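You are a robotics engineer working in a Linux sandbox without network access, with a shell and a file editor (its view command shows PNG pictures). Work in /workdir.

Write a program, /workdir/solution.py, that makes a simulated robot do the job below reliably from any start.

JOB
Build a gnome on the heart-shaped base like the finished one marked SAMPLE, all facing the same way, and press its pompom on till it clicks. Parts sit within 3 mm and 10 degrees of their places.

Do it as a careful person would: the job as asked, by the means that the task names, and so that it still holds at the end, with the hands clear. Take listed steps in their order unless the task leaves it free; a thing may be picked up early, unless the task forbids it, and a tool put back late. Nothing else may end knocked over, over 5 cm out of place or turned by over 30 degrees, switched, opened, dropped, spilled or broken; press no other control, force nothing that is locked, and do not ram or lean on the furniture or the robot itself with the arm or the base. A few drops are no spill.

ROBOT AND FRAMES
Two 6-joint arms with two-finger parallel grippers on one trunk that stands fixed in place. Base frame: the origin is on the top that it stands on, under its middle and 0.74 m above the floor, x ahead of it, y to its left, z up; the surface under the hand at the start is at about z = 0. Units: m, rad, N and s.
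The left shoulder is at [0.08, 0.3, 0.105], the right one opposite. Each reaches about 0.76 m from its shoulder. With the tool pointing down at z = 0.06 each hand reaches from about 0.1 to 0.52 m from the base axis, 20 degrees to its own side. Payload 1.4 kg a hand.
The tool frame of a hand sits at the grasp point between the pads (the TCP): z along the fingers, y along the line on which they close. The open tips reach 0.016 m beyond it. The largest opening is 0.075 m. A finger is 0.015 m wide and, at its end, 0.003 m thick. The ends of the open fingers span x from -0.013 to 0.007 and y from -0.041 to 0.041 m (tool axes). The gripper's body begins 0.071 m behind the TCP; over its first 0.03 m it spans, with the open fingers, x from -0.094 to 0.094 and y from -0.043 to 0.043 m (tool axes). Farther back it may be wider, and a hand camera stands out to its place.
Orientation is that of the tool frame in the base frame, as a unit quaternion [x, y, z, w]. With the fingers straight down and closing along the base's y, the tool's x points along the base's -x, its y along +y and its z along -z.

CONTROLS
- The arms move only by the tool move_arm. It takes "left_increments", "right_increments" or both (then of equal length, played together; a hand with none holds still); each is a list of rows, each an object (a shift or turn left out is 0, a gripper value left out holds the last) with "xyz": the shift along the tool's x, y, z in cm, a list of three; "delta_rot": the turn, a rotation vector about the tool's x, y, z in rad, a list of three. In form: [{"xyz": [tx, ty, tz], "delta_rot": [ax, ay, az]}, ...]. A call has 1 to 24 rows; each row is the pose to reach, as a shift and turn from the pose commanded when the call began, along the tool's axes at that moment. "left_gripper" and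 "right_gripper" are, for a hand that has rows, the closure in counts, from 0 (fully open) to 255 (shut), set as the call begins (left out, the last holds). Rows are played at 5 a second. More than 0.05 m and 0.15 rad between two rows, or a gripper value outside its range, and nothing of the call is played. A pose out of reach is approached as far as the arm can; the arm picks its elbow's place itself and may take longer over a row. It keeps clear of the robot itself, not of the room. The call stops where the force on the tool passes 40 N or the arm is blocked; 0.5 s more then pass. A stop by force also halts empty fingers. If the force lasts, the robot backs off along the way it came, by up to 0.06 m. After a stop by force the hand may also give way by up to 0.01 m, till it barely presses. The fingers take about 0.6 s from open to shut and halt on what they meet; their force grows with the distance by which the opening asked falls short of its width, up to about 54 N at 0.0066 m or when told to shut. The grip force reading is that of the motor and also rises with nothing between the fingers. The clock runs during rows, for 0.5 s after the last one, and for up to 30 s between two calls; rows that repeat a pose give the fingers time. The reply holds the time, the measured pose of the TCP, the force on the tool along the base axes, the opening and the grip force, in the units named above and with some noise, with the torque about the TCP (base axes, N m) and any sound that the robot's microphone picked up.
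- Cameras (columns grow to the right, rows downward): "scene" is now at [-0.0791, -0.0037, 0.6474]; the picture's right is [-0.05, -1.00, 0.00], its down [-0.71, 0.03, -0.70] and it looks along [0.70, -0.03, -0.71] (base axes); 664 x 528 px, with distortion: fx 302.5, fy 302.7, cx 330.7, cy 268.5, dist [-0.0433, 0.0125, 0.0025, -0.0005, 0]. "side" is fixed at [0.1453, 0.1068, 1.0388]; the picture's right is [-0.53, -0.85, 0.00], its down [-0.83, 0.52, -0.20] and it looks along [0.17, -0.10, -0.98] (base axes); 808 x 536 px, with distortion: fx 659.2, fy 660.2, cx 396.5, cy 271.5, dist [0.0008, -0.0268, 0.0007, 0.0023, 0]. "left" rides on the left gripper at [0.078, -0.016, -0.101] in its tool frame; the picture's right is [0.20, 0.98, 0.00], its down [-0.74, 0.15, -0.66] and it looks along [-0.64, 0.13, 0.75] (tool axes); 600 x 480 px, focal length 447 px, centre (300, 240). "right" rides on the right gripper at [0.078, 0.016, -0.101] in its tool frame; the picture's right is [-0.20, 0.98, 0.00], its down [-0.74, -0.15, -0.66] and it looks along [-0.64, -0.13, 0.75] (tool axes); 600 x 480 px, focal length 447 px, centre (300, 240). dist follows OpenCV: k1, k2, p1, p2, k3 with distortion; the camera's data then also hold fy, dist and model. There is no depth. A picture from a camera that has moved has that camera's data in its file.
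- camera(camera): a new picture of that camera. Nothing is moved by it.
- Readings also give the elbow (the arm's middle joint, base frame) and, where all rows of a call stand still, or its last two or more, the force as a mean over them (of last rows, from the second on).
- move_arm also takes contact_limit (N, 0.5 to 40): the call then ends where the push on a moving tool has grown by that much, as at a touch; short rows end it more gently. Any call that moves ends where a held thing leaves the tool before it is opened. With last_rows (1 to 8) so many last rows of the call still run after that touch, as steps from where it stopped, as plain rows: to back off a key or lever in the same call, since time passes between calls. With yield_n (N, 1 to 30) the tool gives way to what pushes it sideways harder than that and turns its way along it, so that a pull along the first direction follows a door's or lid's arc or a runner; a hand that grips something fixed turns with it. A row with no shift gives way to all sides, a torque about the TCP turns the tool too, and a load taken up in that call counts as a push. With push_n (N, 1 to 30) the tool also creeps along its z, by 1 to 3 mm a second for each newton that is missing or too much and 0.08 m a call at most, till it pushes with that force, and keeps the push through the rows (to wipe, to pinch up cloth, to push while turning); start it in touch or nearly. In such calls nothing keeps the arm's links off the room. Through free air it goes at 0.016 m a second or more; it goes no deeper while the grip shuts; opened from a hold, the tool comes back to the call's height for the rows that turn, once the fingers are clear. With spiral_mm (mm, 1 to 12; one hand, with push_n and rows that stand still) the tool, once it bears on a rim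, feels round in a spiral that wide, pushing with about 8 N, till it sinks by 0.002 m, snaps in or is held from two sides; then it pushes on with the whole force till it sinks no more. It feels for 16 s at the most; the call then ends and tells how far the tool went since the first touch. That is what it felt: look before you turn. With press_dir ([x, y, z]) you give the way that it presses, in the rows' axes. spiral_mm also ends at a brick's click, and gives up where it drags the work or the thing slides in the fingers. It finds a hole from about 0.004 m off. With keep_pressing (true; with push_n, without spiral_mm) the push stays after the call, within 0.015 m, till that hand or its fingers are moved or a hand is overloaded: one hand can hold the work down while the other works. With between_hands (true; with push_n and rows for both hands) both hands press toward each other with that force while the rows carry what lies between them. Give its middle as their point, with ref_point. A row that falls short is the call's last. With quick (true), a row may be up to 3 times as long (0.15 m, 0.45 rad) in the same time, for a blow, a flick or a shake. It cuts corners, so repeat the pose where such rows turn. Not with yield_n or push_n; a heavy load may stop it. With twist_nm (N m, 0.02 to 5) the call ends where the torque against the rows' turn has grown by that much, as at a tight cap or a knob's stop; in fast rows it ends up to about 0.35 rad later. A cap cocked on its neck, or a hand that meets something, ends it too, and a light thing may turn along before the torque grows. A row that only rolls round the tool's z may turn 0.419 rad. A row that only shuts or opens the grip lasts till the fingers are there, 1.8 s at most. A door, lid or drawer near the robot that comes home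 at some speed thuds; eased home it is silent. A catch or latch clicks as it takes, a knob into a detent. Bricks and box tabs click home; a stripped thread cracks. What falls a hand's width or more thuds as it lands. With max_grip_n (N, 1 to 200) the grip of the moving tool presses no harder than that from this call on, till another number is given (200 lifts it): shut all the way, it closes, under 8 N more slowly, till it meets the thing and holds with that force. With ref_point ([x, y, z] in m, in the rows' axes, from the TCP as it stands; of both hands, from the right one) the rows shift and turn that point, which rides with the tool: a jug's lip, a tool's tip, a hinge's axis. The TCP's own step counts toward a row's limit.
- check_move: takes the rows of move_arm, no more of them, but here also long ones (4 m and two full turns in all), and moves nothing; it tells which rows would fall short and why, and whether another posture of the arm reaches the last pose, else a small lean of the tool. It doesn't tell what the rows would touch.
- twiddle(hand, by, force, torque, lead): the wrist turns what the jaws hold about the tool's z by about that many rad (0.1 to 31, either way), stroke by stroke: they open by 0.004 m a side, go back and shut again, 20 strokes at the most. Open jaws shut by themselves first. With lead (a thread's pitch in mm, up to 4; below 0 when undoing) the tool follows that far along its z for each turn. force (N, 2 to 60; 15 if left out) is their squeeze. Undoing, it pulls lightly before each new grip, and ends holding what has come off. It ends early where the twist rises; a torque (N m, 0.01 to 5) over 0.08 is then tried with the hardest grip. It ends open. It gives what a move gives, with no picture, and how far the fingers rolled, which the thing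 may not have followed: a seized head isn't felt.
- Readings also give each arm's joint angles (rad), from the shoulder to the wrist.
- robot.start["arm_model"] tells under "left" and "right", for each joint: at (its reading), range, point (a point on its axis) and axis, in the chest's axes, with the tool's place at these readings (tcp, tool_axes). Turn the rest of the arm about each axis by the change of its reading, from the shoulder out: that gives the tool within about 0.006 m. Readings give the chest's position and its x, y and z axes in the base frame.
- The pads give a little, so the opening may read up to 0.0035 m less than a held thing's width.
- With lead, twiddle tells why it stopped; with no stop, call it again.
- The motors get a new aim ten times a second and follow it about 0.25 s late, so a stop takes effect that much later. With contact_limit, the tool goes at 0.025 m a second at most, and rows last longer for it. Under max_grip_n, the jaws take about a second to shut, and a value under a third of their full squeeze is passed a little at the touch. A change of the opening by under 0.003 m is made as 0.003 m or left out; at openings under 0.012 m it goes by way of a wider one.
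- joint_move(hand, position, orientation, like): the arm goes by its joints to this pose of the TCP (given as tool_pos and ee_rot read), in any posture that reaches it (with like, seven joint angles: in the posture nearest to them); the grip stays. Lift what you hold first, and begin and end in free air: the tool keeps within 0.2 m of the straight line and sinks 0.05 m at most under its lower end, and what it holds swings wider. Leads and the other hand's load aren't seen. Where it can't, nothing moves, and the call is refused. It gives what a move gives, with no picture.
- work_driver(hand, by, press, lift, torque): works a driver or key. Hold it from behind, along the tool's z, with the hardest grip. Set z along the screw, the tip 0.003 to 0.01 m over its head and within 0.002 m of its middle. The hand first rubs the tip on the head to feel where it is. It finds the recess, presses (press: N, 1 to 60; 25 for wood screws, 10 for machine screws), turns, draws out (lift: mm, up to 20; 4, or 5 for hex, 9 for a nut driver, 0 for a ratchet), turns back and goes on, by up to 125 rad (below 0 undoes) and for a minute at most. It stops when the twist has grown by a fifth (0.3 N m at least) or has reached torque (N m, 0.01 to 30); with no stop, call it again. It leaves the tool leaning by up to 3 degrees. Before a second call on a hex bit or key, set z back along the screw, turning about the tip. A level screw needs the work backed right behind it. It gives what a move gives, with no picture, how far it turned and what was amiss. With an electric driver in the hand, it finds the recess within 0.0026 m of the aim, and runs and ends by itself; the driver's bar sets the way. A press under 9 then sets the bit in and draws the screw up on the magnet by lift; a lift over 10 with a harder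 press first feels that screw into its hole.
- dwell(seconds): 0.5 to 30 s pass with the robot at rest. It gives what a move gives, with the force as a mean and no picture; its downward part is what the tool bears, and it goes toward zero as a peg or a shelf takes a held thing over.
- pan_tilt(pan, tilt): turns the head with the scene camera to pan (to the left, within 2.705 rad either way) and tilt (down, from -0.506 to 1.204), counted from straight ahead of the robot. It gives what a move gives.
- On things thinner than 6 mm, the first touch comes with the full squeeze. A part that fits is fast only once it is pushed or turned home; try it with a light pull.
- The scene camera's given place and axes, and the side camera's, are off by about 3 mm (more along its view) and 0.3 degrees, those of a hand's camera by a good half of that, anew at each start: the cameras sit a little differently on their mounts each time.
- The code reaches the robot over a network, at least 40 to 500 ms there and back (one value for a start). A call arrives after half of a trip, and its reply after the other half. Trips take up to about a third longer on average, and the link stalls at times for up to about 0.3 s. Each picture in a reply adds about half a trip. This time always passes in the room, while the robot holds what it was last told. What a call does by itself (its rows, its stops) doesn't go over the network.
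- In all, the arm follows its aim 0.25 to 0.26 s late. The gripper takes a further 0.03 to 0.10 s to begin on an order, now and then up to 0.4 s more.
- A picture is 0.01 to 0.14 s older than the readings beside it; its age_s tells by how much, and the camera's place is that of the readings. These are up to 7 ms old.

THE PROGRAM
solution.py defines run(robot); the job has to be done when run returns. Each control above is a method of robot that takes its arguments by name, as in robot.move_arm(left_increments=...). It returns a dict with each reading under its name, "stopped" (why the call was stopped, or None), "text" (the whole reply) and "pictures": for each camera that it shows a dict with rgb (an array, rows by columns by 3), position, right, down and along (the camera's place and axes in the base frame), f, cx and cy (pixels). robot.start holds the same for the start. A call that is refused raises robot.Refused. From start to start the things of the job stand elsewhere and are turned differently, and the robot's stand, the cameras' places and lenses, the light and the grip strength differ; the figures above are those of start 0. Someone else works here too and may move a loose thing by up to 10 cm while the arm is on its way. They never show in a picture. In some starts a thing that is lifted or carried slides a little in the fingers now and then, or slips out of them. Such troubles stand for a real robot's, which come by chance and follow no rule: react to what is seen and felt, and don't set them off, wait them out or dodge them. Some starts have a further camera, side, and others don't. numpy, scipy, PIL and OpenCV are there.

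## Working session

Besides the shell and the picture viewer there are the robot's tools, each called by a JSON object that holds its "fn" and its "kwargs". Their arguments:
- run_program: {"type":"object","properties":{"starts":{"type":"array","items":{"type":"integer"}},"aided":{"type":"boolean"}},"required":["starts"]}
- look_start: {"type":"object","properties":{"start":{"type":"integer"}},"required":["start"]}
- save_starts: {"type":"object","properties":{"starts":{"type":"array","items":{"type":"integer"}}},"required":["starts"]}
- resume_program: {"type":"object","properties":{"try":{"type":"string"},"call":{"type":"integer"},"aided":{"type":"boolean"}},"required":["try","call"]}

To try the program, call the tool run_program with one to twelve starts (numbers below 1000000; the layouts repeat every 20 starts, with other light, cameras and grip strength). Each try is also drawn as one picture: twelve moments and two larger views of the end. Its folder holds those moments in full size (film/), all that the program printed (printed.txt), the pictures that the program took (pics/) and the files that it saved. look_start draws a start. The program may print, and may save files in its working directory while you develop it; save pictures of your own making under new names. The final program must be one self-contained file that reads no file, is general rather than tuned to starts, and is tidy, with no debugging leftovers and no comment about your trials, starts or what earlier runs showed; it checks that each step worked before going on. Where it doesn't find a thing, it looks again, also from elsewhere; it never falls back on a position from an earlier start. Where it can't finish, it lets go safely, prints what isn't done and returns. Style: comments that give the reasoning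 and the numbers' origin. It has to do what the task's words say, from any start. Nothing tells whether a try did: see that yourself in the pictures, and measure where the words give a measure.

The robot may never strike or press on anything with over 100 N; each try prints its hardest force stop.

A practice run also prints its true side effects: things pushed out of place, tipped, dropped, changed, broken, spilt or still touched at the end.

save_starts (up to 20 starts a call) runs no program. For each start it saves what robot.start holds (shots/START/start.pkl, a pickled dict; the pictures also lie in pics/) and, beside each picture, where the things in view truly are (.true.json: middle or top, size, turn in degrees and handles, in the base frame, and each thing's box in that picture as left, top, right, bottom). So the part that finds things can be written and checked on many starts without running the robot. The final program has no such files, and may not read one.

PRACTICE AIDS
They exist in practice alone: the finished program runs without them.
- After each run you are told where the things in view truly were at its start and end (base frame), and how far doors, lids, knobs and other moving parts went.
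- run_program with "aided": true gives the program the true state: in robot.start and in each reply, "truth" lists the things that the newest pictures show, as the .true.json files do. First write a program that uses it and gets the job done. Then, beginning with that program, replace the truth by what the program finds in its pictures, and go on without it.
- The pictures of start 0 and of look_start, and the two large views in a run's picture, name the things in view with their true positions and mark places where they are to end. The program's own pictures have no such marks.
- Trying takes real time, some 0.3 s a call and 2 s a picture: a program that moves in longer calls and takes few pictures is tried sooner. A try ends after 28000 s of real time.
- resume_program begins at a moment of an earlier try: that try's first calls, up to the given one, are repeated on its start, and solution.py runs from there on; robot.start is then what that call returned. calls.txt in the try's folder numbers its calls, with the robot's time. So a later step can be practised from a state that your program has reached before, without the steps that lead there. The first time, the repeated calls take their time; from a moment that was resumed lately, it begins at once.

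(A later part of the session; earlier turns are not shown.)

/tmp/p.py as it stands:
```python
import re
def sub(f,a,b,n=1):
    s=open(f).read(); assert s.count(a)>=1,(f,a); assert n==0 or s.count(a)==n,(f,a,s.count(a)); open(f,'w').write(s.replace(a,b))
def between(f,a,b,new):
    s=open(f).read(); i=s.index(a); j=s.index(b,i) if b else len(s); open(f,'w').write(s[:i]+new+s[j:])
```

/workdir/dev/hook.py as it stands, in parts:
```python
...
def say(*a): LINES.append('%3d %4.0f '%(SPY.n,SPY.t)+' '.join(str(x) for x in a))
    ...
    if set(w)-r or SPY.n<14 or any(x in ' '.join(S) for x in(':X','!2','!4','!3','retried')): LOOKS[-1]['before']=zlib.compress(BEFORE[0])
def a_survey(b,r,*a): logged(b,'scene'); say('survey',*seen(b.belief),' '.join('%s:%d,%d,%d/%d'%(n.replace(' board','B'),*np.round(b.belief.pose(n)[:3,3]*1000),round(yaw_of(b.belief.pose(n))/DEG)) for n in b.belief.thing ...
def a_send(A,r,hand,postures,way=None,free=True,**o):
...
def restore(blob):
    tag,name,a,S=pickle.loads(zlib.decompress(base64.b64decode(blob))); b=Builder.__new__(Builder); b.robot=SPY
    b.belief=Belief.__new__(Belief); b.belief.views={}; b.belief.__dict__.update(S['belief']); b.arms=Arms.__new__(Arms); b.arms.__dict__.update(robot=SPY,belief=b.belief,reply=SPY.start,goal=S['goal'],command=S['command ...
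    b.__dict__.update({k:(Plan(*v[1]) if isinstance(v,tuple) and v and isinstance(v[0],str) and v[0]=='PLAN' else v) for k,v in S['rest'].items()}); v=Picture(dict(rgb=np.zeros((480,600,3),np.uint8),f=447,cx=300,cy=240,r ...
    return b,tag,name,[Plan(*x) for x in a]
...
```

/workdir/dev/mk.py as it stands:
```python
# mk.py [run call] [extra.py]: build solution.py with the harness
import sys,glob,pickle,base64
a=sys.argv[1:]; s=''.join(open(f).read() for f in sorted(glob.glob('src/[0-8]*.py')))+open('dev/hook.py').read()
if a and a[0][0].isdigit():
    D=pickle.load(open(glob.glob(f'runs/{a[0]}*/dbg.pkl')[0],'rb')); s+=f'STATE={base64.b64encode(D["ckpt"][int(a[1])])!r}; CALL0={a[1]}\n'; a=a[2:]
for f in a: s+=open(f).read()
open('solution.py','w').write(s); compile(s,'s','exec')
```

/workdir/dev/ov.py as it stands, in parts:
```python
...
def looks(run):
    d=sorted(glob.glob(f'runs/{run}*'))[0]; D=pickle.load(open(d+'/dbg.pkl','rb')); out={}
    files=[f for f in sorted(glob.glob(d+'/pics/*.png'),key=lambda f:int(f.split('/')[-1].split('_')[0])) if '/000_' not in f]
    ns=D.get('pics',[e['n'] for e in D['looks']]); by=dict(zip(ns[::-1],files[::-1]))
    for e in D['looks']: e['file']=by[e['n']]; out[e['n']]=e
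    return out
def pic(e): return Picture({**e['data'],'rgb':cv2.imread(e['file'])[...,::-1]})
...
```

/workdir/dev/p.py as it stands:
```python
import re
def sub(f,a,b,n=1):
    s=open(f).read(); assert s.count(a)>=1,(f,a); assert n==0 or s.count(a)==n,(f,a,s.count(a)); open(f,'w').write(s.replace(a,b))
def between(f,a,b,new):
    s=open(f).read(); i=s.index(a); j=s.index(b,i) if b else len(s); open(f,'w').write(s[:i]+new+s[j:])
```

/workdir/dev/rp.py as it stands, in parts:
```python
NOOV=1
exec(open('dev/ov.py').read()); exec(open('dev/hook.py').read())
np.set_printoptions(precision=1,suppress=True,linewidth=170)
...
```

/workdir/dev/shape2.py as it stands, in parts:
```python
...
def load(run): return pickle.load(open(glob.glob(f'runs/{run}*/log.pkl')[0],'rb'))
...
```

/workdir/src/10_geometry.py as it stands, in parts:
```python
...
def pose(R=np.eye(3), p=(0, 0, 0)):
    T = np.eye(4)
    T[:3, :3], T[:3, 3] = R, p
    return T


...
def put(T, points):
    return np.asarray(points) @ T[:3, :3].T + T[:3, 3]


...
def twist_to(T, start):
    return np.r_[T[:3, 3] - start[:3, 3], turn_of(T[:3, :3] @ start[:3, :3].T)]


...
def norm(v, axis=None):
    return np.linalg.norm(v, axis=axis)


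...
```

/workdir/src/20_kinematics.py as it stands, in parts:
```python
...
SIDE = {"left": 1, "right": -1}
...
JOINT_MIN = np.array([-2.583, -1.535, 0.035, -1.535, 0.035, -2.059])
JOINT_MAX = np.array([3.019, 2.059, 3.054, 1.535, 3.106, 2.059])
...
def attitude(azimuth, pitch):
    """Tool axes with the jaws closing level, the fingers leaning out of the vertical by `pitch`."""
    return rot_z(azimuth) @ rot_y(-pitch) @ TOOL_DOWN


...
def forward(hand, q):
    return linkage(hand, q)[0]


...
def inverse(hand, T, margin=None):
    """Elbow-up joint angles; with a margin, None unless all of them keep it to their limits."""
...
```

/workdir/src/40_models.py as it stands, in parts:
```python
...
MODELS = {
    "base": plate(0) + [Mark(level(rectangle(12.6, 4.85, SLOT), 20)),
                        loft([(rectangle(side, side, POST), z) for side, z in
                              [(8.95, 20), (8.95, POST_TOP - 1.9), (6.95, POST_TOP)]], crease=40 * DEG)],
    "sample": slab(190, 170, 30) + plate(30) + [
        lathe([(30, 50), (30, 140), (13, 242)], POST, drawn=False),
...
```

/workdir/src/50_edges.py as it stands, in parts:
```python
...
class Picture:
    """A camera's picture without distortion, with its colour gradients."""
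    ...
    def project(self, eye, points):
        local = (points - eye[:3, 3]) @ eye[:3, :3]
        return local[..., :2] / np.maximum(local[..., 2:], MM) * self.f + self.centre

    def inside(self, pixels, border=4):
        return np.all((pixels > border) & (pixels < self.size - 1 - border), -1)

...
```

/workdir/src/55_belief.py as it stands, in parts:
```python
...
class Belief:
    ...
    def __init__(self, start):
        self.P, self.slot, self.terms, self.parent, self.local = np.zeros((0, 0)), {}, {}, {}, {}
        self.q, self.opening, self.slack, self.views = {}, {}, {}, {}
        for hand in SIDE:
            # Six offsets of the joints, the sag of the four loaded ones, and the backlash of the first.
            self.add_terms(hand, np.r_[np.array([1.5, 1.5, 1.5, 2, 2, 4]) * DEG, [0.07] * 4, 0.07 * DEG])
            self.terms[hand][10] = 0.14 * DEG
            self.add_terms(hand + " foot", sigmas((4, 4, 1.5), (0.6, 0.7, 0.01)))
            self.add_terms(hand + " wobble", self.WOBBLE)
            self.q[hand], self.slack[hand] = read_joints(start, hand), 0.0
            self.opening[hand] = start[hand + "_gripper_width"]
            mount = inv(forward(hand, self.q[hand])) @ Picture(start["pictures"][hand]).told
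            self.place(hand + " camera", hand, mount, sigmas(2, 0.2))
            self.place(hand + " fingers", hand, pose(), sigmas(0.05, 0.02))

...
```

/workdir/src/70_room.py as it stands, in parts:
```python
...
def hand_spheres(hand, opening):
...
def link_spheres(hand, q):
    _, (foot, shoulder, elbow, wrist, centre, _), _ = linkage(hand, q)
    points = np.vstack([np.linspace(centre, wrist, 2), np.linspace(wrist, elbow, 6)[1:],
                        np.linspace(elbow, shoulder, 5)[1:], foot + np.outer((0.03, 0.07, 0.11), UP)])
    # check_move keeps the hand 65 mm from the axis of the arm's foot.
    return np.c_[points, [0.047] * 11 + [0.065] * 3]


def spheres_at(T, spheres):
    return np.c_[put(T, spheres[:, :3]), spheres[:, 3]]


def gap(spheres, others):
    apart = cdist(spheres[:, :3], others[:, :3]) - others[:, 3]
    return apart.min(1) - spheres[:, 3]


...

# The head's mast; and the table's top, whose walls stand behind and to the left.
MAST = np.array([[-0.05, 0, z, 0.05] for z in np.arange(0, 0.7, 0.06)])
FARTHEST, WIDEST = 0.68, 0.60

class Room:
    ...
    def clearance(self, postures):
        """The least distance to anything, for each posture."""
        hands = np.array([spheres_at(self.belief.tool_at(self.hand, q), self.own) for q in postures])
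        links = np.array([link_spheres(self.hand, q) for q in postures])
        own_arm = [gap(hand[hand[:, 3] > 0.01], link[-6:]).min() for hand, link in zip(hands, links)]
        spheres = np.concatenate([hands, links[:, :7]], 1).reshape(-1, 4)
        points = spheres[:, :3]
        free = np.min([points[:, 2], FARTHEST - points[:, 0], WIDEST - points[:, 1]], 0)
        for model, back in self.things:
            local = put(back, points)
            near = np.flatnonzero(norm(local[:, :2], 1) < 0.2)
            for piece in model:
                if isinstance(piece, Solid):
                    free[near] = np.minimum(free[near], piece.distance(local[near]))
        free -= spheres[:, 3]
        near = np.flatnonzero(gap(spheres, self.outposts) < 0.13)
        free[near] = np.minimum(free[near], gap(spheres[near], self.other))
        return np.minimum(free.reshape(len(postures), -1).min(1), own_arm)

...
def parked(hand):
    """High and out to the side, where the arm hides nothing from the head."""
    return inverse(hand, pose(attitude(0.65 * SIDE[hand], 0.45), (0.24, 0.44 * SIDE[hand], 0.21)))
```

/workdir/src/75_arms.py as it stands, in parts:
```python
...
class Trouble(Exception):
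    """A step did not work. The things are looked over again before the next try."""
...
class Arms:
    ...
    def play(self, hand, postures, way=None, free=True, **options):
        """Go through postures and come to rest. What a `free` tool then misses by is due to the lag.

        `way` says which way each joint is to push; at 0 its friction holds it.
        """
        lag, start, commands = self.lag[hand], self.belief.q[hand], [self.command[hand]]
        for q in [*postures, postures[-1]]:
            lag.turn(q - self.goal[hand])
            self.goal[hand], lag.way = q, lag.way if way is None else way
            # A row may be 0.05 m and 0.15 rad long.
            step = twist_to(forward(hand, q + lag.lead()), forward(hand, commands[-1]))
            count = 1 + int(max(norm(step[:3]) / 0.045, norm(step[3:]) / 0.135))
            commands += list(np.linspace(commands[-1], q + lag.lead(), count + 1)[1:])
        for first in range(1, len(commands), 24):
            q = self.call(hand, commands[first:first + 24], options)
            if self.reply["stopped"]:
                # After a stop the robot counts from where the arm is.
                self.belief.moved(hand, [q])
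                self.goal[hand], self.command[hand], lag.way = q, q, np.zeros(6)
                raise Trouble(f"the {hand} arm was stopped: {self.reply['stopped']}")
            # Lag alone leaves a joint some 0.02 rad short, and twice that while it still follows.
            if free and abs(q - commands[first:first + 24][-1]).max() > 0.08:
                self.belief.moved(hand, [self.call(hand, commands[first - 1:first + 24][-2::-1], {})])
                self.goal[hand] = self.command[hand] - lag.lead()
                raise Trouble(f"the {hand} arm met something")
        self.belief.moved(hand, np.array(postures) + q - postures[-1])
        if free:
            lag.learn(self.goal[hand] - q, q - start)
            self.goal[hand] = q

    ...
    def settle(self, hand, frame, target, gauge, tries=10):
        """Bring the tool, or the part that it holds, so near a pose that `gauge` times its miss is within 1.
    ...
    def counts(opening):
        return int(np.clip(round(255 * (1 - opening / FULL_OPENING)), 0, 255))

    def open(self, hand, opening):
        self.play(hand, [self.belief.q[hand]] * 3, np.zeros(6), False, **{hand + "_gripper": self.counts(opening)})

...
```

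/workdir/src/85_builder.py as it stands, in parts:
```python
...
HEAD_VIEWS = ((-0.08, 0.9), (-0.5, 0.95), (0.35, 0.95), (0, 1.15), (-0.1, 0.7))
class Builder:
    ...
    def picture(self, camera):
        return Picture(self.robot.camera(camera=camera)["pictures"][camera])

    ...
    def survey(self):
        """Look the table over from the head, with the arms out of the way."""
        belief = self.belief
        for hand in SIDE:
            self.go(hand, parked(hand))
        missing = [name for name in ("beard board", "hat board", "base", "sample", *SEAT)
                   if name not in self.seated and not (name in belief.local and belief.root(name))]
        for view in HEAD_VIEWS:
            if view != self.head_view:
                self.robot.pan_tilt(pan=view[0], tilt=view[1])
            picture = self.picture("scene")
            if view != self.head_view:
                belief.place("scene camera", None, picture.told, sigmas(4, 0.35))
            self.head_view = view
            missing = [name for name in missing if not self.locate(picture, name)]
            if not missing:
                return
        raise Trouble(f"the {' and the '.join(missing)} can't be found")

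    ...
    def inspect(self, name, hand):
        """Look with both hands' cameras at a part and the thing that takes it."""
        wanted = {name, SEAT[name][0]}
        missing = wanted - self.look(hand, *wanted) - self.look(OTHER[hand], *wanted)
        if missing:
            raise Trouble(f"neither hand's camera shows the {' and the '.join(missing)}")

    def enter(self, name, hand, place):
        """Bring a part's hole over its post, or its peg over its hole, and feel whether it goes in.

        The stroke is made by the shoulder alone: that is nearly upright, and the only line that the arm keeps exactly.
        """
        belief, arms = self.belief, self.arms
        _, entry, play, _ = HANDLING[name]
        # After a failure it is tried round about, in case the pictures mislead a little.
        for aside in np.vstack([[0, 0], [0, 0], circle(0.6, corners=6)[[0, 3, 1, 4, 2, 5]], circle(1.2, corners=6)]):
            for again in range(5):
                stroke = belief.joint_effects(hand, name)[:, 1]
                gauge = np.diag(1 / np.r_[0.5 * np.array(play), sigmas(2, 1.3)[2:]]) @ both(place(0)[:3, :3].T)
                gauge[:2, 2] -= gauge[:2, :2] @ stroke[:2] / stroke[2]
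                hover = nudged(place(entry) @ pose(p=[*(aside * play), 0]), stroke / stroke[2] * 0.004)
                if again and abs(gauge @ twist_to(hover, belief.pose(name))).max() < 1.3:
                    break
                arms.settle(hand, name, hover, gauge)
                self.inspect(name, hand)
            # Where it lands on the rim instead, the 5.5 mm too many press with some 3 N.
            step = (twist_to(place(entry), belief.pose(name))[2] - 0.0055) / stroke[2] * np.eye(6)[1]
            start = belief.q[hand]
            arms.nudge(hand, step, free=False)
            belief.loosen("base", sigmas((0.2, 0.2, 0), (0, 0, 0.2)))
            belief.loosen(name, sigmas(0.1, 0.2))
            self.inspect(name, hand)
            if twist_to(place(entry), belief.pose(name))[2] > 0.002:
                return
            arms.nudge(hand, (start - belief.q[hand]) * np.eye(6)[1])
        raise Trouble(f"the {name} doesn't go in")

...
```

View /workdir/v/a.png

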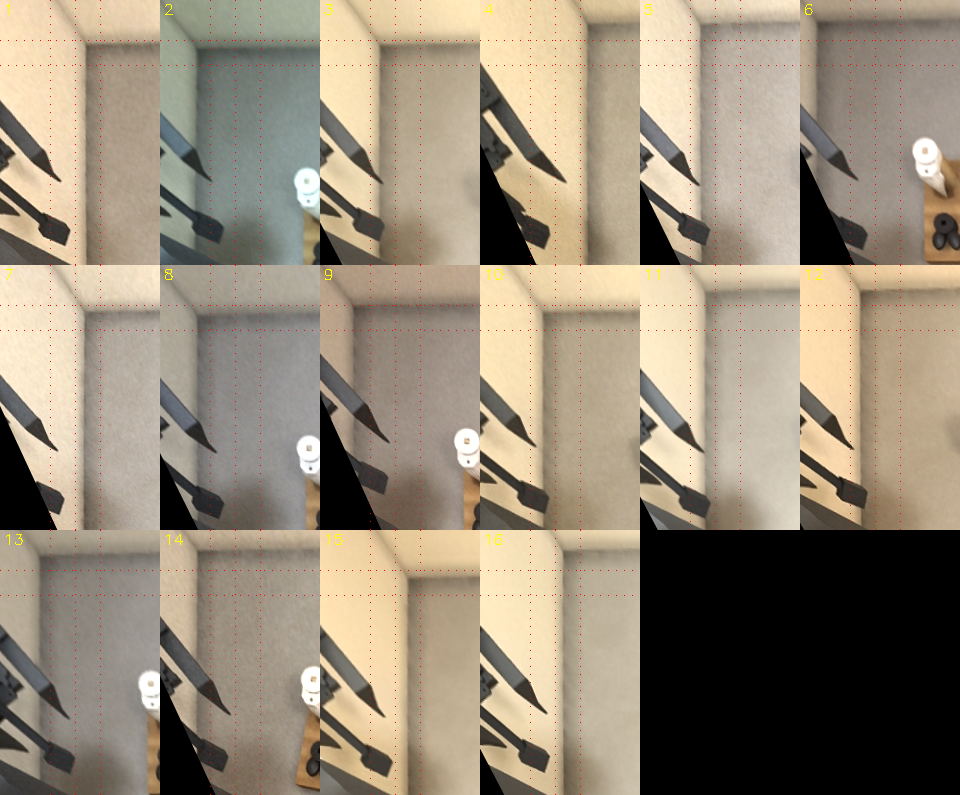

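```bash
cd /workdir; cat src/30_solids.py src/50_edges.py src/60_search.py
```

```text
# ---------------------------------------------------------------- shapes
# A model is a list of convex solids and flat marks. Both can tell which of
# their edges an eye sees, and a solid also which points it hides from that eye.

class Piece:
    def moved(self, T):
        other = copy(self)
        other.a, other.b, other.points, other.middle = (put(T, p) for p in (self.a, self.b, self.points, self.middle))
        other.normals, other.planes = [n @ T[:3, :3].T for n in self.normals], self.planes @ inv(T)
        return other


class Solid(Piece):
    def __init__(self, points, drawn=True, crease=25 * DEG):
        points = np.asarray(points, float) * MM
        hull = ConvexHull(points)
        faces = hull.equations
        self.drawn = drawn
        self.planes = faces[np.unique(faces.round(5), axis=0, return_index=True)[1]]
        i, k = np.nonzero(hull.neighbors > np.arange(len(faces))[:, None])
        j = hull.neighbors[i, k]
        cosine = (faces[i, :3] * faces[j, :3]).sum(1)
        bent = cosine < 1 - 1e-7
        i, j, k = i[bent], j[bent], k[bent]
        self.a, self.b = points[hull.simplices[i, (k + 1) % 3]], points[hull.simplices[i, (k + 2) % 3]]
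        self.normals = faces[i, :3], faces[j, :3]
        self.sharp = cosine[bent] < np.cos(crease)
        self.points = points[hull.vertices]
        self.middle = (points.min(0) + points.max(0)) / 2
        self.radius = norm(points - self.middle, 1).max()

    def edges(self, eye):
        one, two = (((eye - self.a) * n).sum(1) > 0 for n in self.normals)
        seen = (one ^ two) | (one & two & self.sharp)
        return self.a[seen], self.b[seen]

    def hides(self, points, eye, grow):
        way = eye - points
        t = np.clip(((self.middle - points) * way).sum(1) / (way * way).sum(1), 0, 1)
        hidden = norm(points + t[:, None] * way - self.middle, 1) < self.radius + grow
        if hidden.any():
            height = points[hidden] @ self.planes[:, :3].T + self.planes[:, 3] - grow
            rate = way[hidden] @ self.planes[:, :3].T
            rate[abs(rate) < 1e-12] = 1e-12
            t = -height / rate
            hidden[hidden] = np.where(rate < 0, t, 0).max(1).clip(0) < np.where(rate > 0, t, 1).min(1)
        return hidden

    def distance(self, points):
        """A lower bound of each point's distance; it is exact opposite a face."""
        far = norm(points - self.middle, 1) - self.radius
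        near = far < 0.08
        far[near] = np.maximum(far[near], (points[near] @ self.planes[:, :3].T + self.planes[:, 3]).max(1))
        return far


class Mark(Piece):
    """A closed line on an upward face: the rim of a hole or of a plate."""
    drawn, normals, planes = True, [UP], np.zeros((0, 4))

    def __init__(self, points):
        self.points = self.a = np.asarray(points, float) * MM
        self.b = np.roll(self.a, 1, 0)
        self.middle = (self.a.min(0) + self.a.max(0)) / 2

    def edges(self, eye):
        count = len(self.a) if unit(eye - self.middle) @ self.normals[0] > 0.1 else 0
        return self.a[:count], self.b[:count]

    def hides(self, points, eye, grow):
        return np.zeros(len(points), bool)


def level(outline, z):
    return np.c_[outline, np.full(len(outline), z)]


def circle(radius, middle=(0, 0), corners=36):
    a = np.arange(corners) * 2 * np.pi / corners
    return np.c_[np.cos(a), np.sin(a)] * radius + middle


def rectangle(width, depth, middle=(0, 0)):
    return np.array([[1, 1], [-1, 1], [-1, -1], [1, -1]]) * [width / 2, depth / 2] + middle


def mirrored(half):
    half = np.asarray(half, float)
    return np.vstack([half, half[half[:, 0] > 0][::-1] * [-1, 1]])


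def loft(sections, **options):
    return Solid(np.vstack([level(outline, z) for outline, z in sections]), **options)


def prism(outline, bottom, top, **options):
    return loft([(outline, bottom), (outline, top)], **options)


def lathe(profile, middle=(0, 0), **options):
    return loft([(circle(radius, middle), z) for radius, z in profile], **options)


def ball(radius, height, lowest=-88 * DEG):
    return lathe([(radius * np.cos(a), height + radius * np.sin(a))
                  for a in np.linspace(lowest, 88 * DEG, 17)], crease=90 * DEG)


# ---------------------------------------------------------------- edges in pictures

class Picture:
    """A camera's picture without distortion, with its colour gradients."""

    def __init__(self, data):
        self.f = data["f"]
        self.centre = np.array([data["cx"], data["cy"]]) - 0.5
        self.rgb = np.ascontiguousarray(data["rgb"])
        if data.get("dist") is not None:
            lens, square = (np.array([[self.f, 0, self.centre[0]], [0, fy, self.centre[1]], [0, 0, 1]])
                            for fy in (data["fy"], self.f))
            self.rgb = cv2.undistort(self.rgb, lens, np.array(data["dist"]), None, square)
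        self.size = np.array(self.rgb.shape[1::-1])
        u, _, v = np.linalg.svd(np.c_[data["right"], data["down"], data["along"]])
        self.told = pose(u @ v, data["position"])
        self.tied = set()

    @cached_property
    def gradients(self):
        # The root brings out edges between dark things, such as shoes and fingers.
        smooth = cv2.GaussianBlur(np.sqrt(self.rgb.astype(np.float32) / 255 + 0.01), (0, 0), 0.7)
        return cv2.Sobel(smooth, -1, 1, 0, scale=1 / 8), cv2.Sobel(smooth, -1, 0, 1, scale=1 / 8)

    @cached_property
    def halved(self):
        (cx, cy), axes = (self.centre + 0.5) / 2, dict(zip(("right", "down", "along", "position"), self.told[:3].T))
        rgb = cv2.resize(self.rgb, None, fx=0.5, fy=0.5, interpolation=cv2.INTER_AREA)
        return Picture(dict(axes, rgb=rgb, f=self.f / 2, cx=cx, cy=cy))

    def project(self, eye, points):
        local = (points - eye[:3, 3]) @ eye[:3, :3]
        return local[..., :2] / np.maximum(local[..., 2:], MM) * self.f + self.centre

    def inside(self, pixels, border=4):
        return np.all((pixels > border) & (pixels < self.size - 1 - border), -1)

    def slope(self, eye, points, normals):
        """Pixels that each point's image moves along its normal, per metre of each axis."""
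        local = (points - eye[:3, 3]) @ eye[:3, :3]
        along = -(normals * local[:, :2]).sum(1) / local[:, 2]
        return np.c_[normals, along] * (self.f / local[:, 2:]) @ eye[:3, :3].T

    @cached_property
    def nearness(self):
        """For 12 directions, a map that falls from 1 with the distance to an edge facing that way."""
        gx, gy = self.gradients
        xx, yy, xy = (gx * gx).sum(2), (gy * gy).sum(2), (gx * gy).sum(2)
        angle, strength = 0.5 * np.arctan2(2 * xy, xx - yy), np.sqrt(np.hypot(xx - yy, 2 * xy))
        y, x = np.indices(angle.shape, np.float32)
        ridge = strength > 0.012
        for sign in (1, -1):
            ridge &= strength >= cv2.remap(strength, x + sign * np.cos(angle), y + sign * np.sin(angle), cv2.INTER_LINEAR)
        others = [np.uint8(~ridge | (abs(np.cos(angle - k * np.pi / 12)) < 0.955)) for k in range(12)]
        return [np.exp(-cv2.distanceTransform(other, cv2.DIST_L2, 3).clip(0, 60) / 2.5) for other in others]

    def slide(self, pixels, normals, reach):
        """Mean nearness of an outline to edges, for every shift up to `reach` pixels."""
        facing = np.round(np.arctan2(normals[:, 1], normals[:, 0]) * 12 / np.pi).astype(int) % 12
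        # Beyond the border the outline gets what it would get by chance.
        padded = {k: np.pad(self.nearness[k], reach, constant_values=0.2) for k in set(facing)}
        width = 2 * reach + 1
        total = np.zeros((width, width), np.float32)
        for (u, v), k in zip(np.round(pixels).astype(int), facing):
            total += padded[k][v:v + width, u:u + width]
        return total / len(pixels)

    def probe(self, pixels, normals, spread):
        """Offset along each normal to the likeliest edge within `spread` pixels, and trust in it (0 to 1)."""
        reach = np.ceil(2.5 * spread + 1)
        steps = np.arange(-reach, reach + 0.1, 0.5)
        tangents = normals @ [[0, -1], [1, 0]]
        gx = gy = 0
        for aside in (-1.5, 0, 1.5):
            grid = np.float32((pixels + aside * tangents)[:, None] + steps[:, None] * normals[:, None])
            gx = gx + cv2.remap(self.gradients[0], grid, None, cv2.INTER_LINEAR) / 3
            gy = gy + cv2.remap(self.gradients[1], grid, None, cv2.INTER_LINEAR) / 3
        across, along = (norm(gx * d[:, 0, None, None] + gy * d[:, 1, None, None], 2) for d in (normals, tangents))
        before, peak, after = across[:, :-2], across[:, 1:-1], across[:, 2:]
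        is_edge = (peak > before) & (peak >= after) & (along[:, 1:-1] < 0.5 * peak)
        offset = is_edge * (steps[1:-1] + 0.25 * (after - before) / np.maximum(2 * peak - before - after, 1e-9))
        # 0.015 a pixel is some three times the gradient of the cameras' grain.
        trust = (is_edge * peak ** 2 / (peak ** 2 + 0.015 ** 2) * np.sqrt(peak / (across.max(1)[:, None] + 1e-9))
                 * np.exp(-0.5 * (offset / spread) ** 2))
        best = np.arange(len(pixels)), trust.argmax(1)
        return offset[best], trust[best]


def hidden(points, eye, screens):
    """Which points the screens, each (model, pose, margin), hide from the eye."""
    covered = np.zeros(len(points), bool)
    for model, T, margin in screens:
        back = inv(T)
        local, local_eye = put(back, points), put(back, eye[:3, 3])
        for piece in model:
            covered |= piece.hides(local, local_eye, margin)
    return covered


def outline(picture, eye, model, T, screens=(), spacing=3.0):
    """Points on the visible edges of a model: in the room, in the picture, and their outward normals there."""
    local_eye = put(inv(T), eye[:3, 3])
    found = [np.zeros((0, 10))]
    for index, piece in enumerate(model):
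        a, b = piece.edges(local_eye) if piece.drawn else ((), ())
        if len(a):
            lengths = norm(picture.project(eye, put(T, a)) - picture.project(eye, put(T, b)), 1).clip(0, 1500)
            ends = np.cumsum(lengths)
            marks = np.arange(spacing / 2, ends[-1], spacing)
            k = np.searchsorted(ends, marks)
            way = (b - a)[k]
            found.append(np.c_[a[k] + way * ((ends[k] - marks) / lengths[k])[:, None], way / norm(way, 1)[:, None],
                               np.tile(piece.middle, (len(k), 1)), np.full(len(k), index)])
    found = np.vstack(found)
    points = put(T, found[:, :3])
    found = found[picture.inside(picture.project(eye, points)) & ((points - eye[:3, 3]) @ eye[:3, 2] > 0.02)]
    covered = hidden(put(T, found[:, :3]), eye, screens)
    # Seams between solids are no edges; marks lie on a solid and are lifted clear of it for this test.
    is_mark = np.array([isinstance(piece, Mark) for piece in model])[found[:, 9].astype(int)]
    lifted = found[:, :3] + np.outer(is_mark, 0.3 * MM * UP)
    for index, piece in enumerate(model):
        covered |= piece.hides(lifted, local_eye, 0.1 * MM) & (found[:, 9] != index)
    found = found[~covered]
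    pixels, ahead, middles = (picture.project(eye, put(T, p))
                              for p in (found[:, :3], found[:, :3] + 0.1 * MM * found[:, 3:6], found[:, 6:9]))
    normals = (ahead - pixels) @ [[0, 1], [-1, 0]]
    normals /= norm(normals, 1)[:, None] + 1e-12
    normals[(normals * (pixels - middles)).sum(1) < 0] *= -1
    return put(T, found[:, :3]), pixels, normals, found[:, 9].astype(int)


class Match:
    """Fit of a model's outline to a picture, given the covariance `doubt` of its twist from T.

    It yields the twist, its quality (mean trust in the outline's points: about 0.8 where
    the thing is, 0.3 anywhere else) and what the picture alone tells, as normal equations.
    """

    def __init__(self, picture, eye, model, T, doubt, screens=(), guide=None):
        """Where the doubt is wide, `guide(doubt)` may give a first twist in place of the coarse search."""
        self.picture, self.eye, self.model, self.T, self.doubt, self.screens = picture, eye, model, T, doubt, screens
        self.twist, self.quality, self.count, self.surprise = np.zeros(6), 0.0, 0, 0.0
        points, pixels, normals, rates = self.trace(self.twist)
        self.in_view = len(points) >= 12
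        if self.in_view:
            guesses, spread = [np.zeros(6)], np.sqrt((rates @ doubt * rates).sum(1).max())
            if guide and spread > 1.5:
                guesses = [guide(doubt)]
            elif spread > 1.5:
                # A picture of half the size halves the spread, and blurs the patterns on the parts.
                halve = spread > 9 and pixels.std(0).max() > 20 and picture.size[0] > 100
                if halve:
                    guesses.append(Match(picture.halved, eye, model, T, doubt, screens).twist)
                if not halve or spread < 30:
                    guesses += self.guesses(points, normals, rates)
            self.twist = max((self.refine(guess, (3.5, 2.5, 1.7)) for guess in guesses), key=lambda fit: fit[0])[1]
            self.twist = self.refine(self.twist, (1.4, 1.1, 1.0))[1]

    def trace(self, twist):
        T = nudged(self.T, twist)
        size = max(norm(piece.points - piece.middle, 1).max() for piece in self.model)
        spacing = np.clip(size * self.picture.f / norm(T[:3, 3] - self.eye[:3, 3]) / 20, 1.5, 5)
        points, pixels, normals, _ = outline(self.picture, self.eye, self.model, T, self.screens, spacing)
        slope = self.picture.slope(self.eye, points, normals)
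        return points, pixels, normals, np.c_[slope, np.cross(points - T[:3, 3], slope)]

    def guesses(self, points, normals, rates):
        """The few best twists of a coarse search: slides across the picture, at several turns and distances."""
        picture, eye, middle = self.picture, self.eye, points.mean(0)
        slope = picture.slope(eye, np.array([middle, middle]), np.eye(2))
        drift = np.c_[slope, np.cross(middle - self.T[:3, 3], slope)]
        scatter = drift @ self.doubt @ drift.T + 0.5 * np.eye(2)
        weight = np.linalg.inv(scatter)
        follow = self.doubt @ drift.T @ weight
        variances, ways = np.linalg.eigh(self.doubt - follow @ drift @ self.doubt)
        root = ways * np.sqrt(variances.clip(0))
        _, sizes, modes = np.linalg.svd(rates @ root / np.sqrt(len(rates)), full_matrices=False)
        # Steps of 2.5 pixels along the two modes that deform the outline most, out to 2.5 sigma.
        steps = [np.arange(-n, n + 1) * 2.5 / max(n, 1) for n in np.minimum(sizes[:2], (7, 2)).astype(int)]
        reach = int(min(3 * np.sqrt(scatter.diagonal().max()) + 2, 110))
        shifts = np.indices((2 * reach + 1,) * 2)[::-1].reshape(2, -1).T - reach
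        penalty = (shifts @ weight * shifts).sum(1)
        found = []
        for amounts in product(*steps):
            twist = root @ modes[:2].T @ amounts
            pixels = picture.project(eye, put(nudged(self.T, twist) @ inv(self.T), points))
            inside = picture.inside(pixels)
            if inside.sum() >= 8:
                score = picture.slide(pixels[inside], normals[inside], reach).ravel()
                score = score - 0.008 * (penalty + np.dot(amounts, amounts))
                found.append((score.max(), twist + follow @ shifts[score.argmax()]))
        return [twist for _, twist in sorted(found, key=lambda guess: -guess[0])[:3]]

    def solve(self, doubt):
        """The likeliest twist under a given doubt, and its squared size in sigmas."""
        pull = np.linalg.solve(np.eye(6) + self.information @ doubt, self.evidence)
        return doubt @ pull, pull @ doubt @ pull

    def refine(self, twist, spreads):
        for spread in spreads:
            points, pixels, normals, rates = self.trace(twist)
            self.count = len(points)
            if self.count < 12:
                self.quality = 0.0
                return -np.inf, twist
            offsets, trust = self.picture.probe(pixels, normals, spread)
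            self.quality = trust.mean()
            weights = trust / max(1, 0.7 * spread) ** 2
            offsets = offsets + rates @ twist
            # Blur and shading move all edges outward or inward alike, by some 0.3 pixels: that is left free.
            common, total = weights @ rates, weights.sum() + 1 / 0.3 ** 2
            self.information = rates.T @ (rates * weights[:, None]) - np.outer(common, common) / total
            self.evidence = rates.T @ (weights * offsets) - common * (weights @ offsets) / total
            twist, self.surprise = self.solve(self.doubt)
        return self.quality - 0.004 * self.surprise, twist


# ---------------------------------------------------------------- search
# Colours are log(red / green), log(green / blue) and log brightness, each less that of the
# grey table, which takes out the light and the camera's cast. Given are mean and deviation.

COLOURS = {"base": ((0.11, 0.24, 0.18), (0.05, 0.06, 0.28)), "board": ((0.20, 0.335, -0.1), (0.05, 0.06, 0.25)),
           "shoes": ((0.03, 0, -1.1), (0.12, 0.12, 0.35)), "body": ((0.05, -0.08, 0), (0.06, 0.04, 0.25)),
           "beard": ((0, 0, 0.33), (0.06, 0.06, 0.18)), "nose": ((0.17, 0.16, 0.19), (0.06, 0.06, 0.25)),
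           "stake": ((0.54, -0.17, -0.07), (0.15, 0.08, 0.3)), "hat": ((0.75, -0.05, -0.44), (0.25, 0.12, 0.35)),
           "pompom": ((0.24, -0.12, 0.25), (0.1, 0.06, 0.3)), "plinth": ((-0.045, -0.085, -0.23), (0.04, 0.04, 0.25))}


def heart_paint(height):
    edge = mirrored(HEART)[::2] - [0, 10]
    return [("base", 1, level(np.vstack([0.85 * edge, 0.4 * edge]) + [0, 10], height)),
            ("base", -1, level(1.2 * edge + [0, 10], height))]


def board_paint(height):
    edge = np.vstack([rectangle(190, 200), rectangle(190, 70), rectangle(70, 200)])
    return [("board", 1, level(0.87 * edge, height)), ("board", -1, level(1.2 * edge, height))]


def part_paint(name, inner, radius, height):
    return [(name, 1, np.array(inner, float)), (name, -1, level(circle(radius, corners=8), height))]


# Points of each thing that have its colour (weight 1), and points round it that do not (-1).
PAINT = {
    "base": heart_paint(20),
    "sample": heart_paint(50) + [("hat", 1, np.array([(*POST, z) for z in (150, 165, 180, 195)])),
                                 ("plinth", 1, level(mirrored([[40, -75], [80, -75], [80, -45]]), 30))],
    "beard board": board_paint(15),
    "hat board": board_paint(28),
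    "shoes": part_paint("shoes", np.vstack([level(circle(13, corners=4), 14), level(rectangle(32, 16, (0, -30)), 9)]),
                        60, 8),
    "body": part_paint("body", level(circle(14, corners=6), 28), 50, 28),
    "beard": part_paint("beard", np.vstack([level(circle(14, corners=6), 10), [(0, -25, 8), (0, -35, 0)]]), 60, 6),
    "nose": part_paint("nose", level(circle(3, corners=4), 16), 18, 16),
    "stake": part_paint("stake", [(x, 0, z) for x in (-16, 16) for z in (84, 93)], 45, 85),
    "hat": part_paint("hat", [(0, 0, 40), (0, 0, 55), *level(circle(10, corners=4), 18)], 50, 25),
    "pompom": part_paint("pompom", level(circle(5, corners=4), 12), 24, 12),
}
ROUND = ("body", "nose", "hat", "pompom")
TABLE_TOP = np.mgrid[0.06:0.68:0.004, -0.58:0.58:0.004]


def ground(belief, spots):
    """Height of what a part would stand on at each spot: a board or the table."""
    height = np.zeros(len(spots))
    for board in set(BOARD_HEIGHT) & set(belief.things()):
        local = put(inv(belief.pose(board)), level(spots, 0))
        height[np.all(abs(local[:, :2]) < (0.095, 0.1), 1)] = BOARD_HEIGHT[board]
    return height


class Search:
    """Looks for one thing by its colours, in those parts of a picture that no other thing explains."""

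    def __init__(self, belief, picture, camera, name):
        self.belief, self.picture, self.camera, self.name = belief, picture, camera, name
        self.eye = belief.pose(camera)
        # A board is nearly square: the parts on it tell its front.
        self.paint = PAINT[name] + [(part, 0.3, PAINT[part][0][2] + spot) for part, (board, spot) in STOCK.items()
                                    if board == name and belief.parent.get(part, name) == name]
        logs = np.log(cv2.GaussianBlur(picture.rgb.astype(np.float32), (0, 0), 1) + 4)
        colours = np.dstack([logs[..., 0] - logs[..., 1], logs[..., 1] - logs[..., 2], logs.mean(2)])
        # Most of the table is bare, so the median is its own colour.
        pixels = picture.project(self.eye, level(TABLE_TOP[:, 10::5, 30:-30:5].reshape(2, -1).T, 0))
        u, v = pixels[picture.inside(pixels)].astype(int).T
        colours -= np.median(colours[v, u], 0)
        free = self.unexplained()
        self.likeness = {key: free * np.exp(-0.5 * (((colours - COLOURS[key][0]) / COLOURS[key][1]) ** 2).sum(2))
                         for key, _, _ in self.paint}

    def unexplained(self):
        belief, free = self.belief, np.ones(self.picture.rgb.shape[:2], np.float32)
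        skipped = belief.family(self.name) + list(BOARD_HEIGHT) * (self.name in SEAT)
        for other in set(belief.things() + ["left fingers", "right fingers"]) - set(skipped):
            for piece in belief.model(other):
                points = put(belief.pose(other), piece.points)
                if ((points - self.eye[:3, 3]) @ self.eye[:3, 2]).min() > 0.01:
                    cv2.fillConvexPoly(free, cv2.convexHull(np.int32(self.picture.project(self.eye, points))), 0)
        for x, y, z, radius in np.vstack([link_spheres(hand, belief.q[hand]) for hand in SIDE]):
            depth = ([x, y, z] - self.eye[:3, 3]) @ self.eye[:3, 2]
            if depth > 0.1:
                u, v = self.picture.project(self.eye, np.array([x, y, z]))
                cv2.circle(free, (int(u), int(v)), int(radius * self.picture.f / depth), 0, -1)
        return free

    def share(self, paint, spots, R):
        """How much of the paint is seen if the thing stands at each of the spots, turned by R."""
        total = 0
        for colour, weight, points in paint:
            pixels = self.picture.project(self.eye, spots[:, None] + points @ R.T * MM)
            u, v = np.round(pixels).astype(int).clip(0, self.picture.size - 1).T
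            total = total + weight * (self.likeness[colour][v, u].T * self.picture.inside(pixels, 0)).mean(1)
        return total / sum(weight for _, weight, _ in paint if weight > 0)

    def share_where_believed(self):
        T = self.belief.pose(self.name)
        return self.share(self.paint, T[:3, 3] + level(circle(3 * MM, corners=6), 0), T[:3, :3]).max()

    def places(self):
        step = 1 if self.name in SEAT else 2
        spots = TABLE_TOP[:, ::step, ::step].reshape(2, -1).T
        spots = np.c_[spots, ground(self.belief, spots) * (self.name in SEAT)]
        yaws = np.zeros(1) if self.name in ROUND else np.arange(36) * 10 * DEG
        rough = np.max([self.share(self.paint, spots, rot_z(yaw)) for yaw in yaws[::6]], 0)
        spots = spots[np.argsort(-rough)[:800]]
        scores = np.array([self.share(self.paint, spots, rot_z(yaw)) for yaw in yaws])
        found = []
        while len(found) < 5 and scores.max() > 0.2:
            k, i = np.unravel_index(scores.argmax(), scores.shape)
            found.append((scores[k, i], standing(*spots[i], yaws[k])))
            scores[np.ix_(abs(wrap(yaws - yaws[k])) < 25 * DEG, norm(spots - spots[i], 1) < 0.02)] = 0
        return found

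    def best(self):
        """The likeliest pose anywhere on the table and the boards, or None. The edges decide among the few best."""
        doubt = np.diag(sigmas((5, 5, 0.5), (0.2, 0.2, 0.1 if self.name in ROUND else 7)) ** 2)
        screens, rated = self.belief.screens(self.name), []
        for share, T in self.places():
            match = Match(self.picture, self.eye, MODELS[self.name], T, doubt, screens)
            if match.quality > 0.45 or self.name in SEAT:
                rated.append((share + match.quality * (0.4 if self.name in SEAT else 1),
                              nudged(T, match.twist) if match.quality > 0.45 else T))
        return max(rated, key=lambda entry: entry[0])[1] if rated else None
```

```bash
cd /workdir; python dev/mk.py; cat > dev/c2.py <<'E'
exec(open('dev/rp.py').read())
np.set_printoptions(precision=3)
head=A([-.08,0,.647])
for az,pit,p in [(.65,.45,(.24,.44,.21)),(.15,.45,(.23,.335,.24)),(.25,.5,(.2,.34,.26)),(.3,.5,(.17,.335,.25)),(.3,.7,(.2,.345,.28)),(.35,.6,(.17,.34,.27))]:
    q=inverse('left',pose(attitude(az,pit),p)); S=np.vstack([spheres_at(forward('left',q),hand_spheres('left',.075)),link_spheres('left',q)[:7]])
    L=link_spheres('left',q); H=S[:-7]
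    pr=head+(S[:,:3]-head)*(head[2]/(head[2]-S[:,2]))[:,None]; r=S[:,3]*head[2]/(head[2]-S[:,2])
    print(az,pit,p,q,'spare %.2f'%np.minimum(q-JOINT_MIN,JOINT_MAX-q).min(),'ymax %.3f xmin %.3f'%((S[:,1]+S[:,3]).max(),(S[:,0]-S[:,3]).min()),'shadow y>%.2f x<%.2f'%((pr[:,1]-r).min(),(pr[:,0]+r)[pr[:,1]-r<.7].max()),'self %.3f'%gap(H[H[:,3]>.01],L[-6:]).min())
E
python dev/c2.py
```

```text
0.65 0.45 (0.24, 0.44, 0.21) [-0.663 -0.354  1.788  1.258  1.565 -0.012] spare 0.28 ymax 0.526 xmin -0.043 shadow y>0.46 x<0.58 self 0.072
0.15 0.45 (0.23, 0.335, 0.24) [-0.215 -0.485  1.722  1.455  1.542 -0.059] spare 0.08 ymax 0.411 xmin -0.088 shadow y>0.45 x<0.72 self 0.055
0.25 0.5 (0.2, 0.34, 0.26) [-0.289 -0.569  1.669  1.542  1.552 -0.035] spare -0.01 ymax 0.418 xmin -0.104 shadow y>0.44 x<0.72 self 0.054
0.3 0.5 (0.17, 0.335, 0.25) [-0.313 -0.680  1.742  1.579  1.565 -0.011] spare -0.04 ymax 0.414 xmin -0.126 shadow y>0.40 x<0.63 self 0.044
0.3 0.7 (0.2, 0.345, 0.28) [-0.322 -0.688  1.686  1.443  1.557 -0.017] spare 0.09 ymax 0.418 xmin -0.127 shadow y>0.39 x<0.70 self 0.062
0.35 0.6 (0.17, 0.34, 0.27) [-0.348 -0.706  1.680  1.567  1.572  0.002] spare -0.03 ymax 0.417 xmin -0.129 shadow y>0.38 x<0.67 self 0.052
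```

```bash
cd /workdir; python - <<'E'
exec(open('dev/p.py').read())
f='src/60_search.py'
sub(f,'''class Search:''','''def find_wall(picture, eye):
    """The y of the wall on the left: where the longest line along x has a lighter wall beside the shaded table."""
    x, y = np.mgrid[0.2:0.67:0.005, NEAREST_WALL:0.72:0.002]
    pixels = picture.project(eye, np.dstack([x, y, 0 * x]))
    light = cv2.remap(np.log(np.float32(picture.rgb).mean(2) + 4), np.float32(pixels), None, cv2.INTER_LINEAR)
    rises = (light[:, 4:] - light[:, :-4] > 0.05) & picture.inside(pixels[:, 4:])
    share = rises.mean(0) - np.median(rises.mean(0))
    return y[0, share.argmax()] if share.max() > 0.15 else NEAREST_WALL


class Search:''')
sub(f,'''TABLE_TOP = ''','''NEAREST_WALL = 0.46
TABLE_TOP = ''')
f='src/70_room.py'
sub(f,'''# The head's mast; and the table's top, whose walls stand behind and to the left.
''','''# The head's mast, and the least x of the wall behind the table.
''')
sub(f,"FARTHEST, WIDEST = 0.68, 0.60","FARTHEST = 0.67")
sub(f,"WIDEST - points","self.belief.wall - points")
sub(f,'''    """High and out to the side, where the arm hides nothing from the head."""
    return inverse(hand, pose(attitude(0.65 * SIDE[hand], 0.45), (0.24, 0.44 * SIDE[hand], 0.21)))''',
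'''    """High and out to the side, where the arm hides nothing from the head. The left one stays short of any wall."""
    azimuth, spot = (0.3, (0.22, 0.36, 0.22)) if hand == "left" else (-0.65, (0.24, -0.44, 0.21))
    return inverse(hand, pose(attitude(azimuth, 0.5), spot))''')
sub('src/55_belief.py',"self.q, self.opening, self.slack, self.views = {}, {}, {}, {}","self.q, self.opening, self.slack, self.views, self.wall = {}, {}, {}, {}, NEAREST_WALL")
sub('src/85_builder.py','''            self.head_view = view
''','''            if self.head_view is None:
                belief.wall = find_wall(picture, picture.told)
            self.head_view = view
''')
sub('dev/hook.py',"say('survey',","say('survey','wall %.3f'%b.belief.wall,")
sub('dev/hook.py',"b.belief.views={};","b.belief.views={}; b.belief.wall=.6;")
sub('dev/c2.py',"[(.65,.45,(.24,.44,.21)),","[(.3,.5,(.22,.36,.22)),(.3,.5,(.21,.36,.21))]+0*[")
E
python dev/mk.py; python dev/c2.py; cat > dev/c3.py <<'E'
exec(open('dev/rp.py').read())
for s in range(20):
    S=pickle.load(open(f'shots/{s}/start.pkl','rb')); v=Picture(S['pictures']['scene']); o='%.3f'%find_wall(v,v.told)
    for r in glob.glob(f'runs/02[67]_start{s}'):
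        e=[e for e in looks(r[5:]).values() if e['cam']=='scene'][0]; v=pic(e); o+=' %.3f'%find_wall(v,v.told)
    print(s,o,end=' | ')
E
python dev/c3.py
```

```text
0.3 0.5 (0.22, 0.36, 0.22) [-0.377 -0.578  1.866  1.354  1.534 -0.068] spare 0.18 ymax 0.439 xmin -0.102 shadow y>0.42 x<0.66 self 0.047
0.3 0.5 (0.21, 0.36, 0.21) [-0.408 -0.627  1.927  1.343  1.519 -0.095] spare 0.19 ymax 0.439 xmin -0.111 shadow y>0.39 x<0.62 self 0.041
0 0.580 | 1 0.536 | 2 0.644 | 3 0.606 | 4 0.462 0.488 | 5 0.490 0.588 | 6 0.474 0.460 | 7 0.544 0.546 | 8 0.644 0.638 | 9 0.654 0.648 0.648 | 10 0.596 0.586 | 11 0.588 0.576 | 12 0.598 0.586 | 13 0.638 0.628 | 14 0.638 0.636 | 15 0.536 0.526 | 16 0.498 0.540 | 17 0.534 | 18 0.608 | 19 0.636 | 
```

```bash
cd /workdir; python - <<'E'
exec(open('dev/p.py').read())
f='src/60_search.py'
between(f,'def find_wall','class Search:','''def find_wall(picture, eye):
    """The y of the wall on the left, less 1 cm: it meets the table in the longest edge that runs along x."""
    x, y = np.mgrid[0.2:0.67:0.005, NEAREST_WALL:0.72:0.002]
    pixels = picture.project(eye, np.dstack([x, y, 0 * x]))
    colours = cv2.remap(np.log(np.float32(picture.rgb) + 4), np.float32(pixels), None, cv2.INTER_LINEAR)
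    steps = cv2.blur(colours[:, 4:] - colours[:, :-4], (1, 5)) * picture.inside(pixels[:, 4:], 12)[..., None]
    # An arm's outline is far stronger, but crosses such a line only here and there.
    strength = norm(steps.clip(-0.08, 0.08).mean(0), 1)
    return max(NEAREST_WALL, y[0, strength.argmax()] - 0.01) if strength.max() > 0.025 else NEAREST_WALL


''')
E
python dev/mk.py; python dev/c3.py
```

```text
0 0.484 | 1 0.508 | 2 0.638 | 3 0.532 | 4 0.460 0.480 | 5 0.540 0.578 | 6 0.512 0.462 | 7 0.518 0.530 | 8 0.634 0.626 | 9 0.528 0.484 0.466 | 10 0.544 0.578 | 11 0.536 0.568 | 12 0.552 0.578 | 13 0.636 0.620 | 14 0.632 0.590 | 15 0.510 0.520 | 16 0.502 0.534 | 17 0.510 | 18 0.518 | 19 0.632 | 
```

```bash
cd /workdir; python - <<'E'
exec(open('dev/p.py').read())
f='src/60_search.py'
between(f,'    steps = cv2.blur(colours','class Search:','''    steps = (colours[:, 3:] - colours[:, :-3]) * picture.inside(pixels[:, 3:], 12)[..., None]
    # Shadows are soft, so only a step that its neighbours lack counts. An arm's outline crosses just here and there.
    sharp = steps[:, 6:-6] - (steps[:, 12:] + steps[:, :-12]) / 2
    strength = norm(sharp.clip(-0.06, 0.06).mean(0), 1)
    return y[0, strength.argmax()] + 0.005 if strength.max() > 0.02 else NEAREST_WALL


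''')
sub(f,"NEAREST_WALL:0.72:0.002","NEAREST_WALL - 0.005:0.72:0.002")
sub('dev/c3.py',"for s in range(20):","import re\nexec(re.search(r'def find_wall.*?\\n\\n\\n',open('src/60_search.py').read(),re.S)[0].replace('    return y','    print(\"(%.3f)\"%strength.max(),end=\"\")\\n    return y'))\nfor s in range(20):")
sub('dev/c3.py',"end=' | '","end='\\n'")
E
python dev/mk.py; python dev/c3.py | paste - - 
```

```text
(0.037)0 0.486	(0.057)1 0.528
(0.046)2 0.640	(0.029)3 0.488
(0.018)(0.104)4 0.460 0.486	(0.032)(0.085)5 0.492 0.570
(0.039)(0.031)6 0.498 0.464	(0.049)(0.101)7 0.536 0.538
(0.042)(0.068)8 0.636 0.628	(0.034)(0.029)(0.028)9 0.520 0.644 0.642
(0.041)(0.089)10 0.588 0.572	(0.036)(0.084)11 0.516 0.572
(0.037)(0.087)12 0.588 0.572	(0.037)(0.059)13 0.616 0.626
(0.056)(0.041)14 0.636 0.634	(0.044)(0.097)15 0.528 0.526
(0.034)(0.098)16 0.504 0.538	(0.043)17 0.528
(0.033)18 0.590	(0.040)19 0.630
```

```bash
cd /workdir; python - <<'E'
exec(open('dev/p.py').read())
f='src/60_search.py'
between(f,'def find_wall','    colours = cv2.remap','''def find_wall(belief, picture):
    """The y of the wall on the left, less 5 mm. It meets the table in an edge along x, beyond the board."""
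    corners = put(belief.pose("beard board"), MODELS["beard board"][0].points)
    nearest = max(NEAREST_WALL, corners[:, 1].max() + 0.04)
    x, y = np.mgrid[0.2:0.67:0.005, nearest - 0.01:0.72:0.002]
    pixels = picture.project(belief.pose("scene camera"), np.dstack([x, y, 0 * x]))
''')
sub(f,"return y[0, strength.argmax()] + 0.005 if strength.max() > 0.02 else NEAREST_WALL","return y[0, strength.argmax()] + 0.005 if strength.max() > 0.015 else nearest")
sub('src/85_builder.py','''            if self.head_view is None:
                belief.wall = find_wall(picture, picture.told)
''','')
sub('src/85_builder.py','''            if not missing:
                return
        raise Trouble(f"the {' and the '.join(missing)} can't be found")''','''            if not self.acquainted and view == HEAD_VIEWS[0] and "beard board" not in missing:
                belief.wall = find_wall(belief, picture)
            if not missing:
                return
        raise Trouble(f"the {' and the '.join(missing)} can't be found")''')
sub('src/85_builder.py','''                arms.settle(hand, name, hover, gauge)
                self.inspect(name, hand)
''','''                arms.settle(hand, name, hover, gauge)
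                self.inspect(name, hand)
            if abs(gauge @ twist_to(hover, belief.pose(name))).max() > 6:
                raise Trouble(f"the {name} can't be brought over its place")
''')
sub('src/75_arms.py',"> 0.08:","> 0.06:")
sub('src/75_arms.py',"# Lag alone leaves a joint some 0.02 rad short, and twice that while it still follows.","# Lag alone leaves a joint 0.03 rad short at the most.")
E
python dev/mk.py
```

```text
(no output)
```

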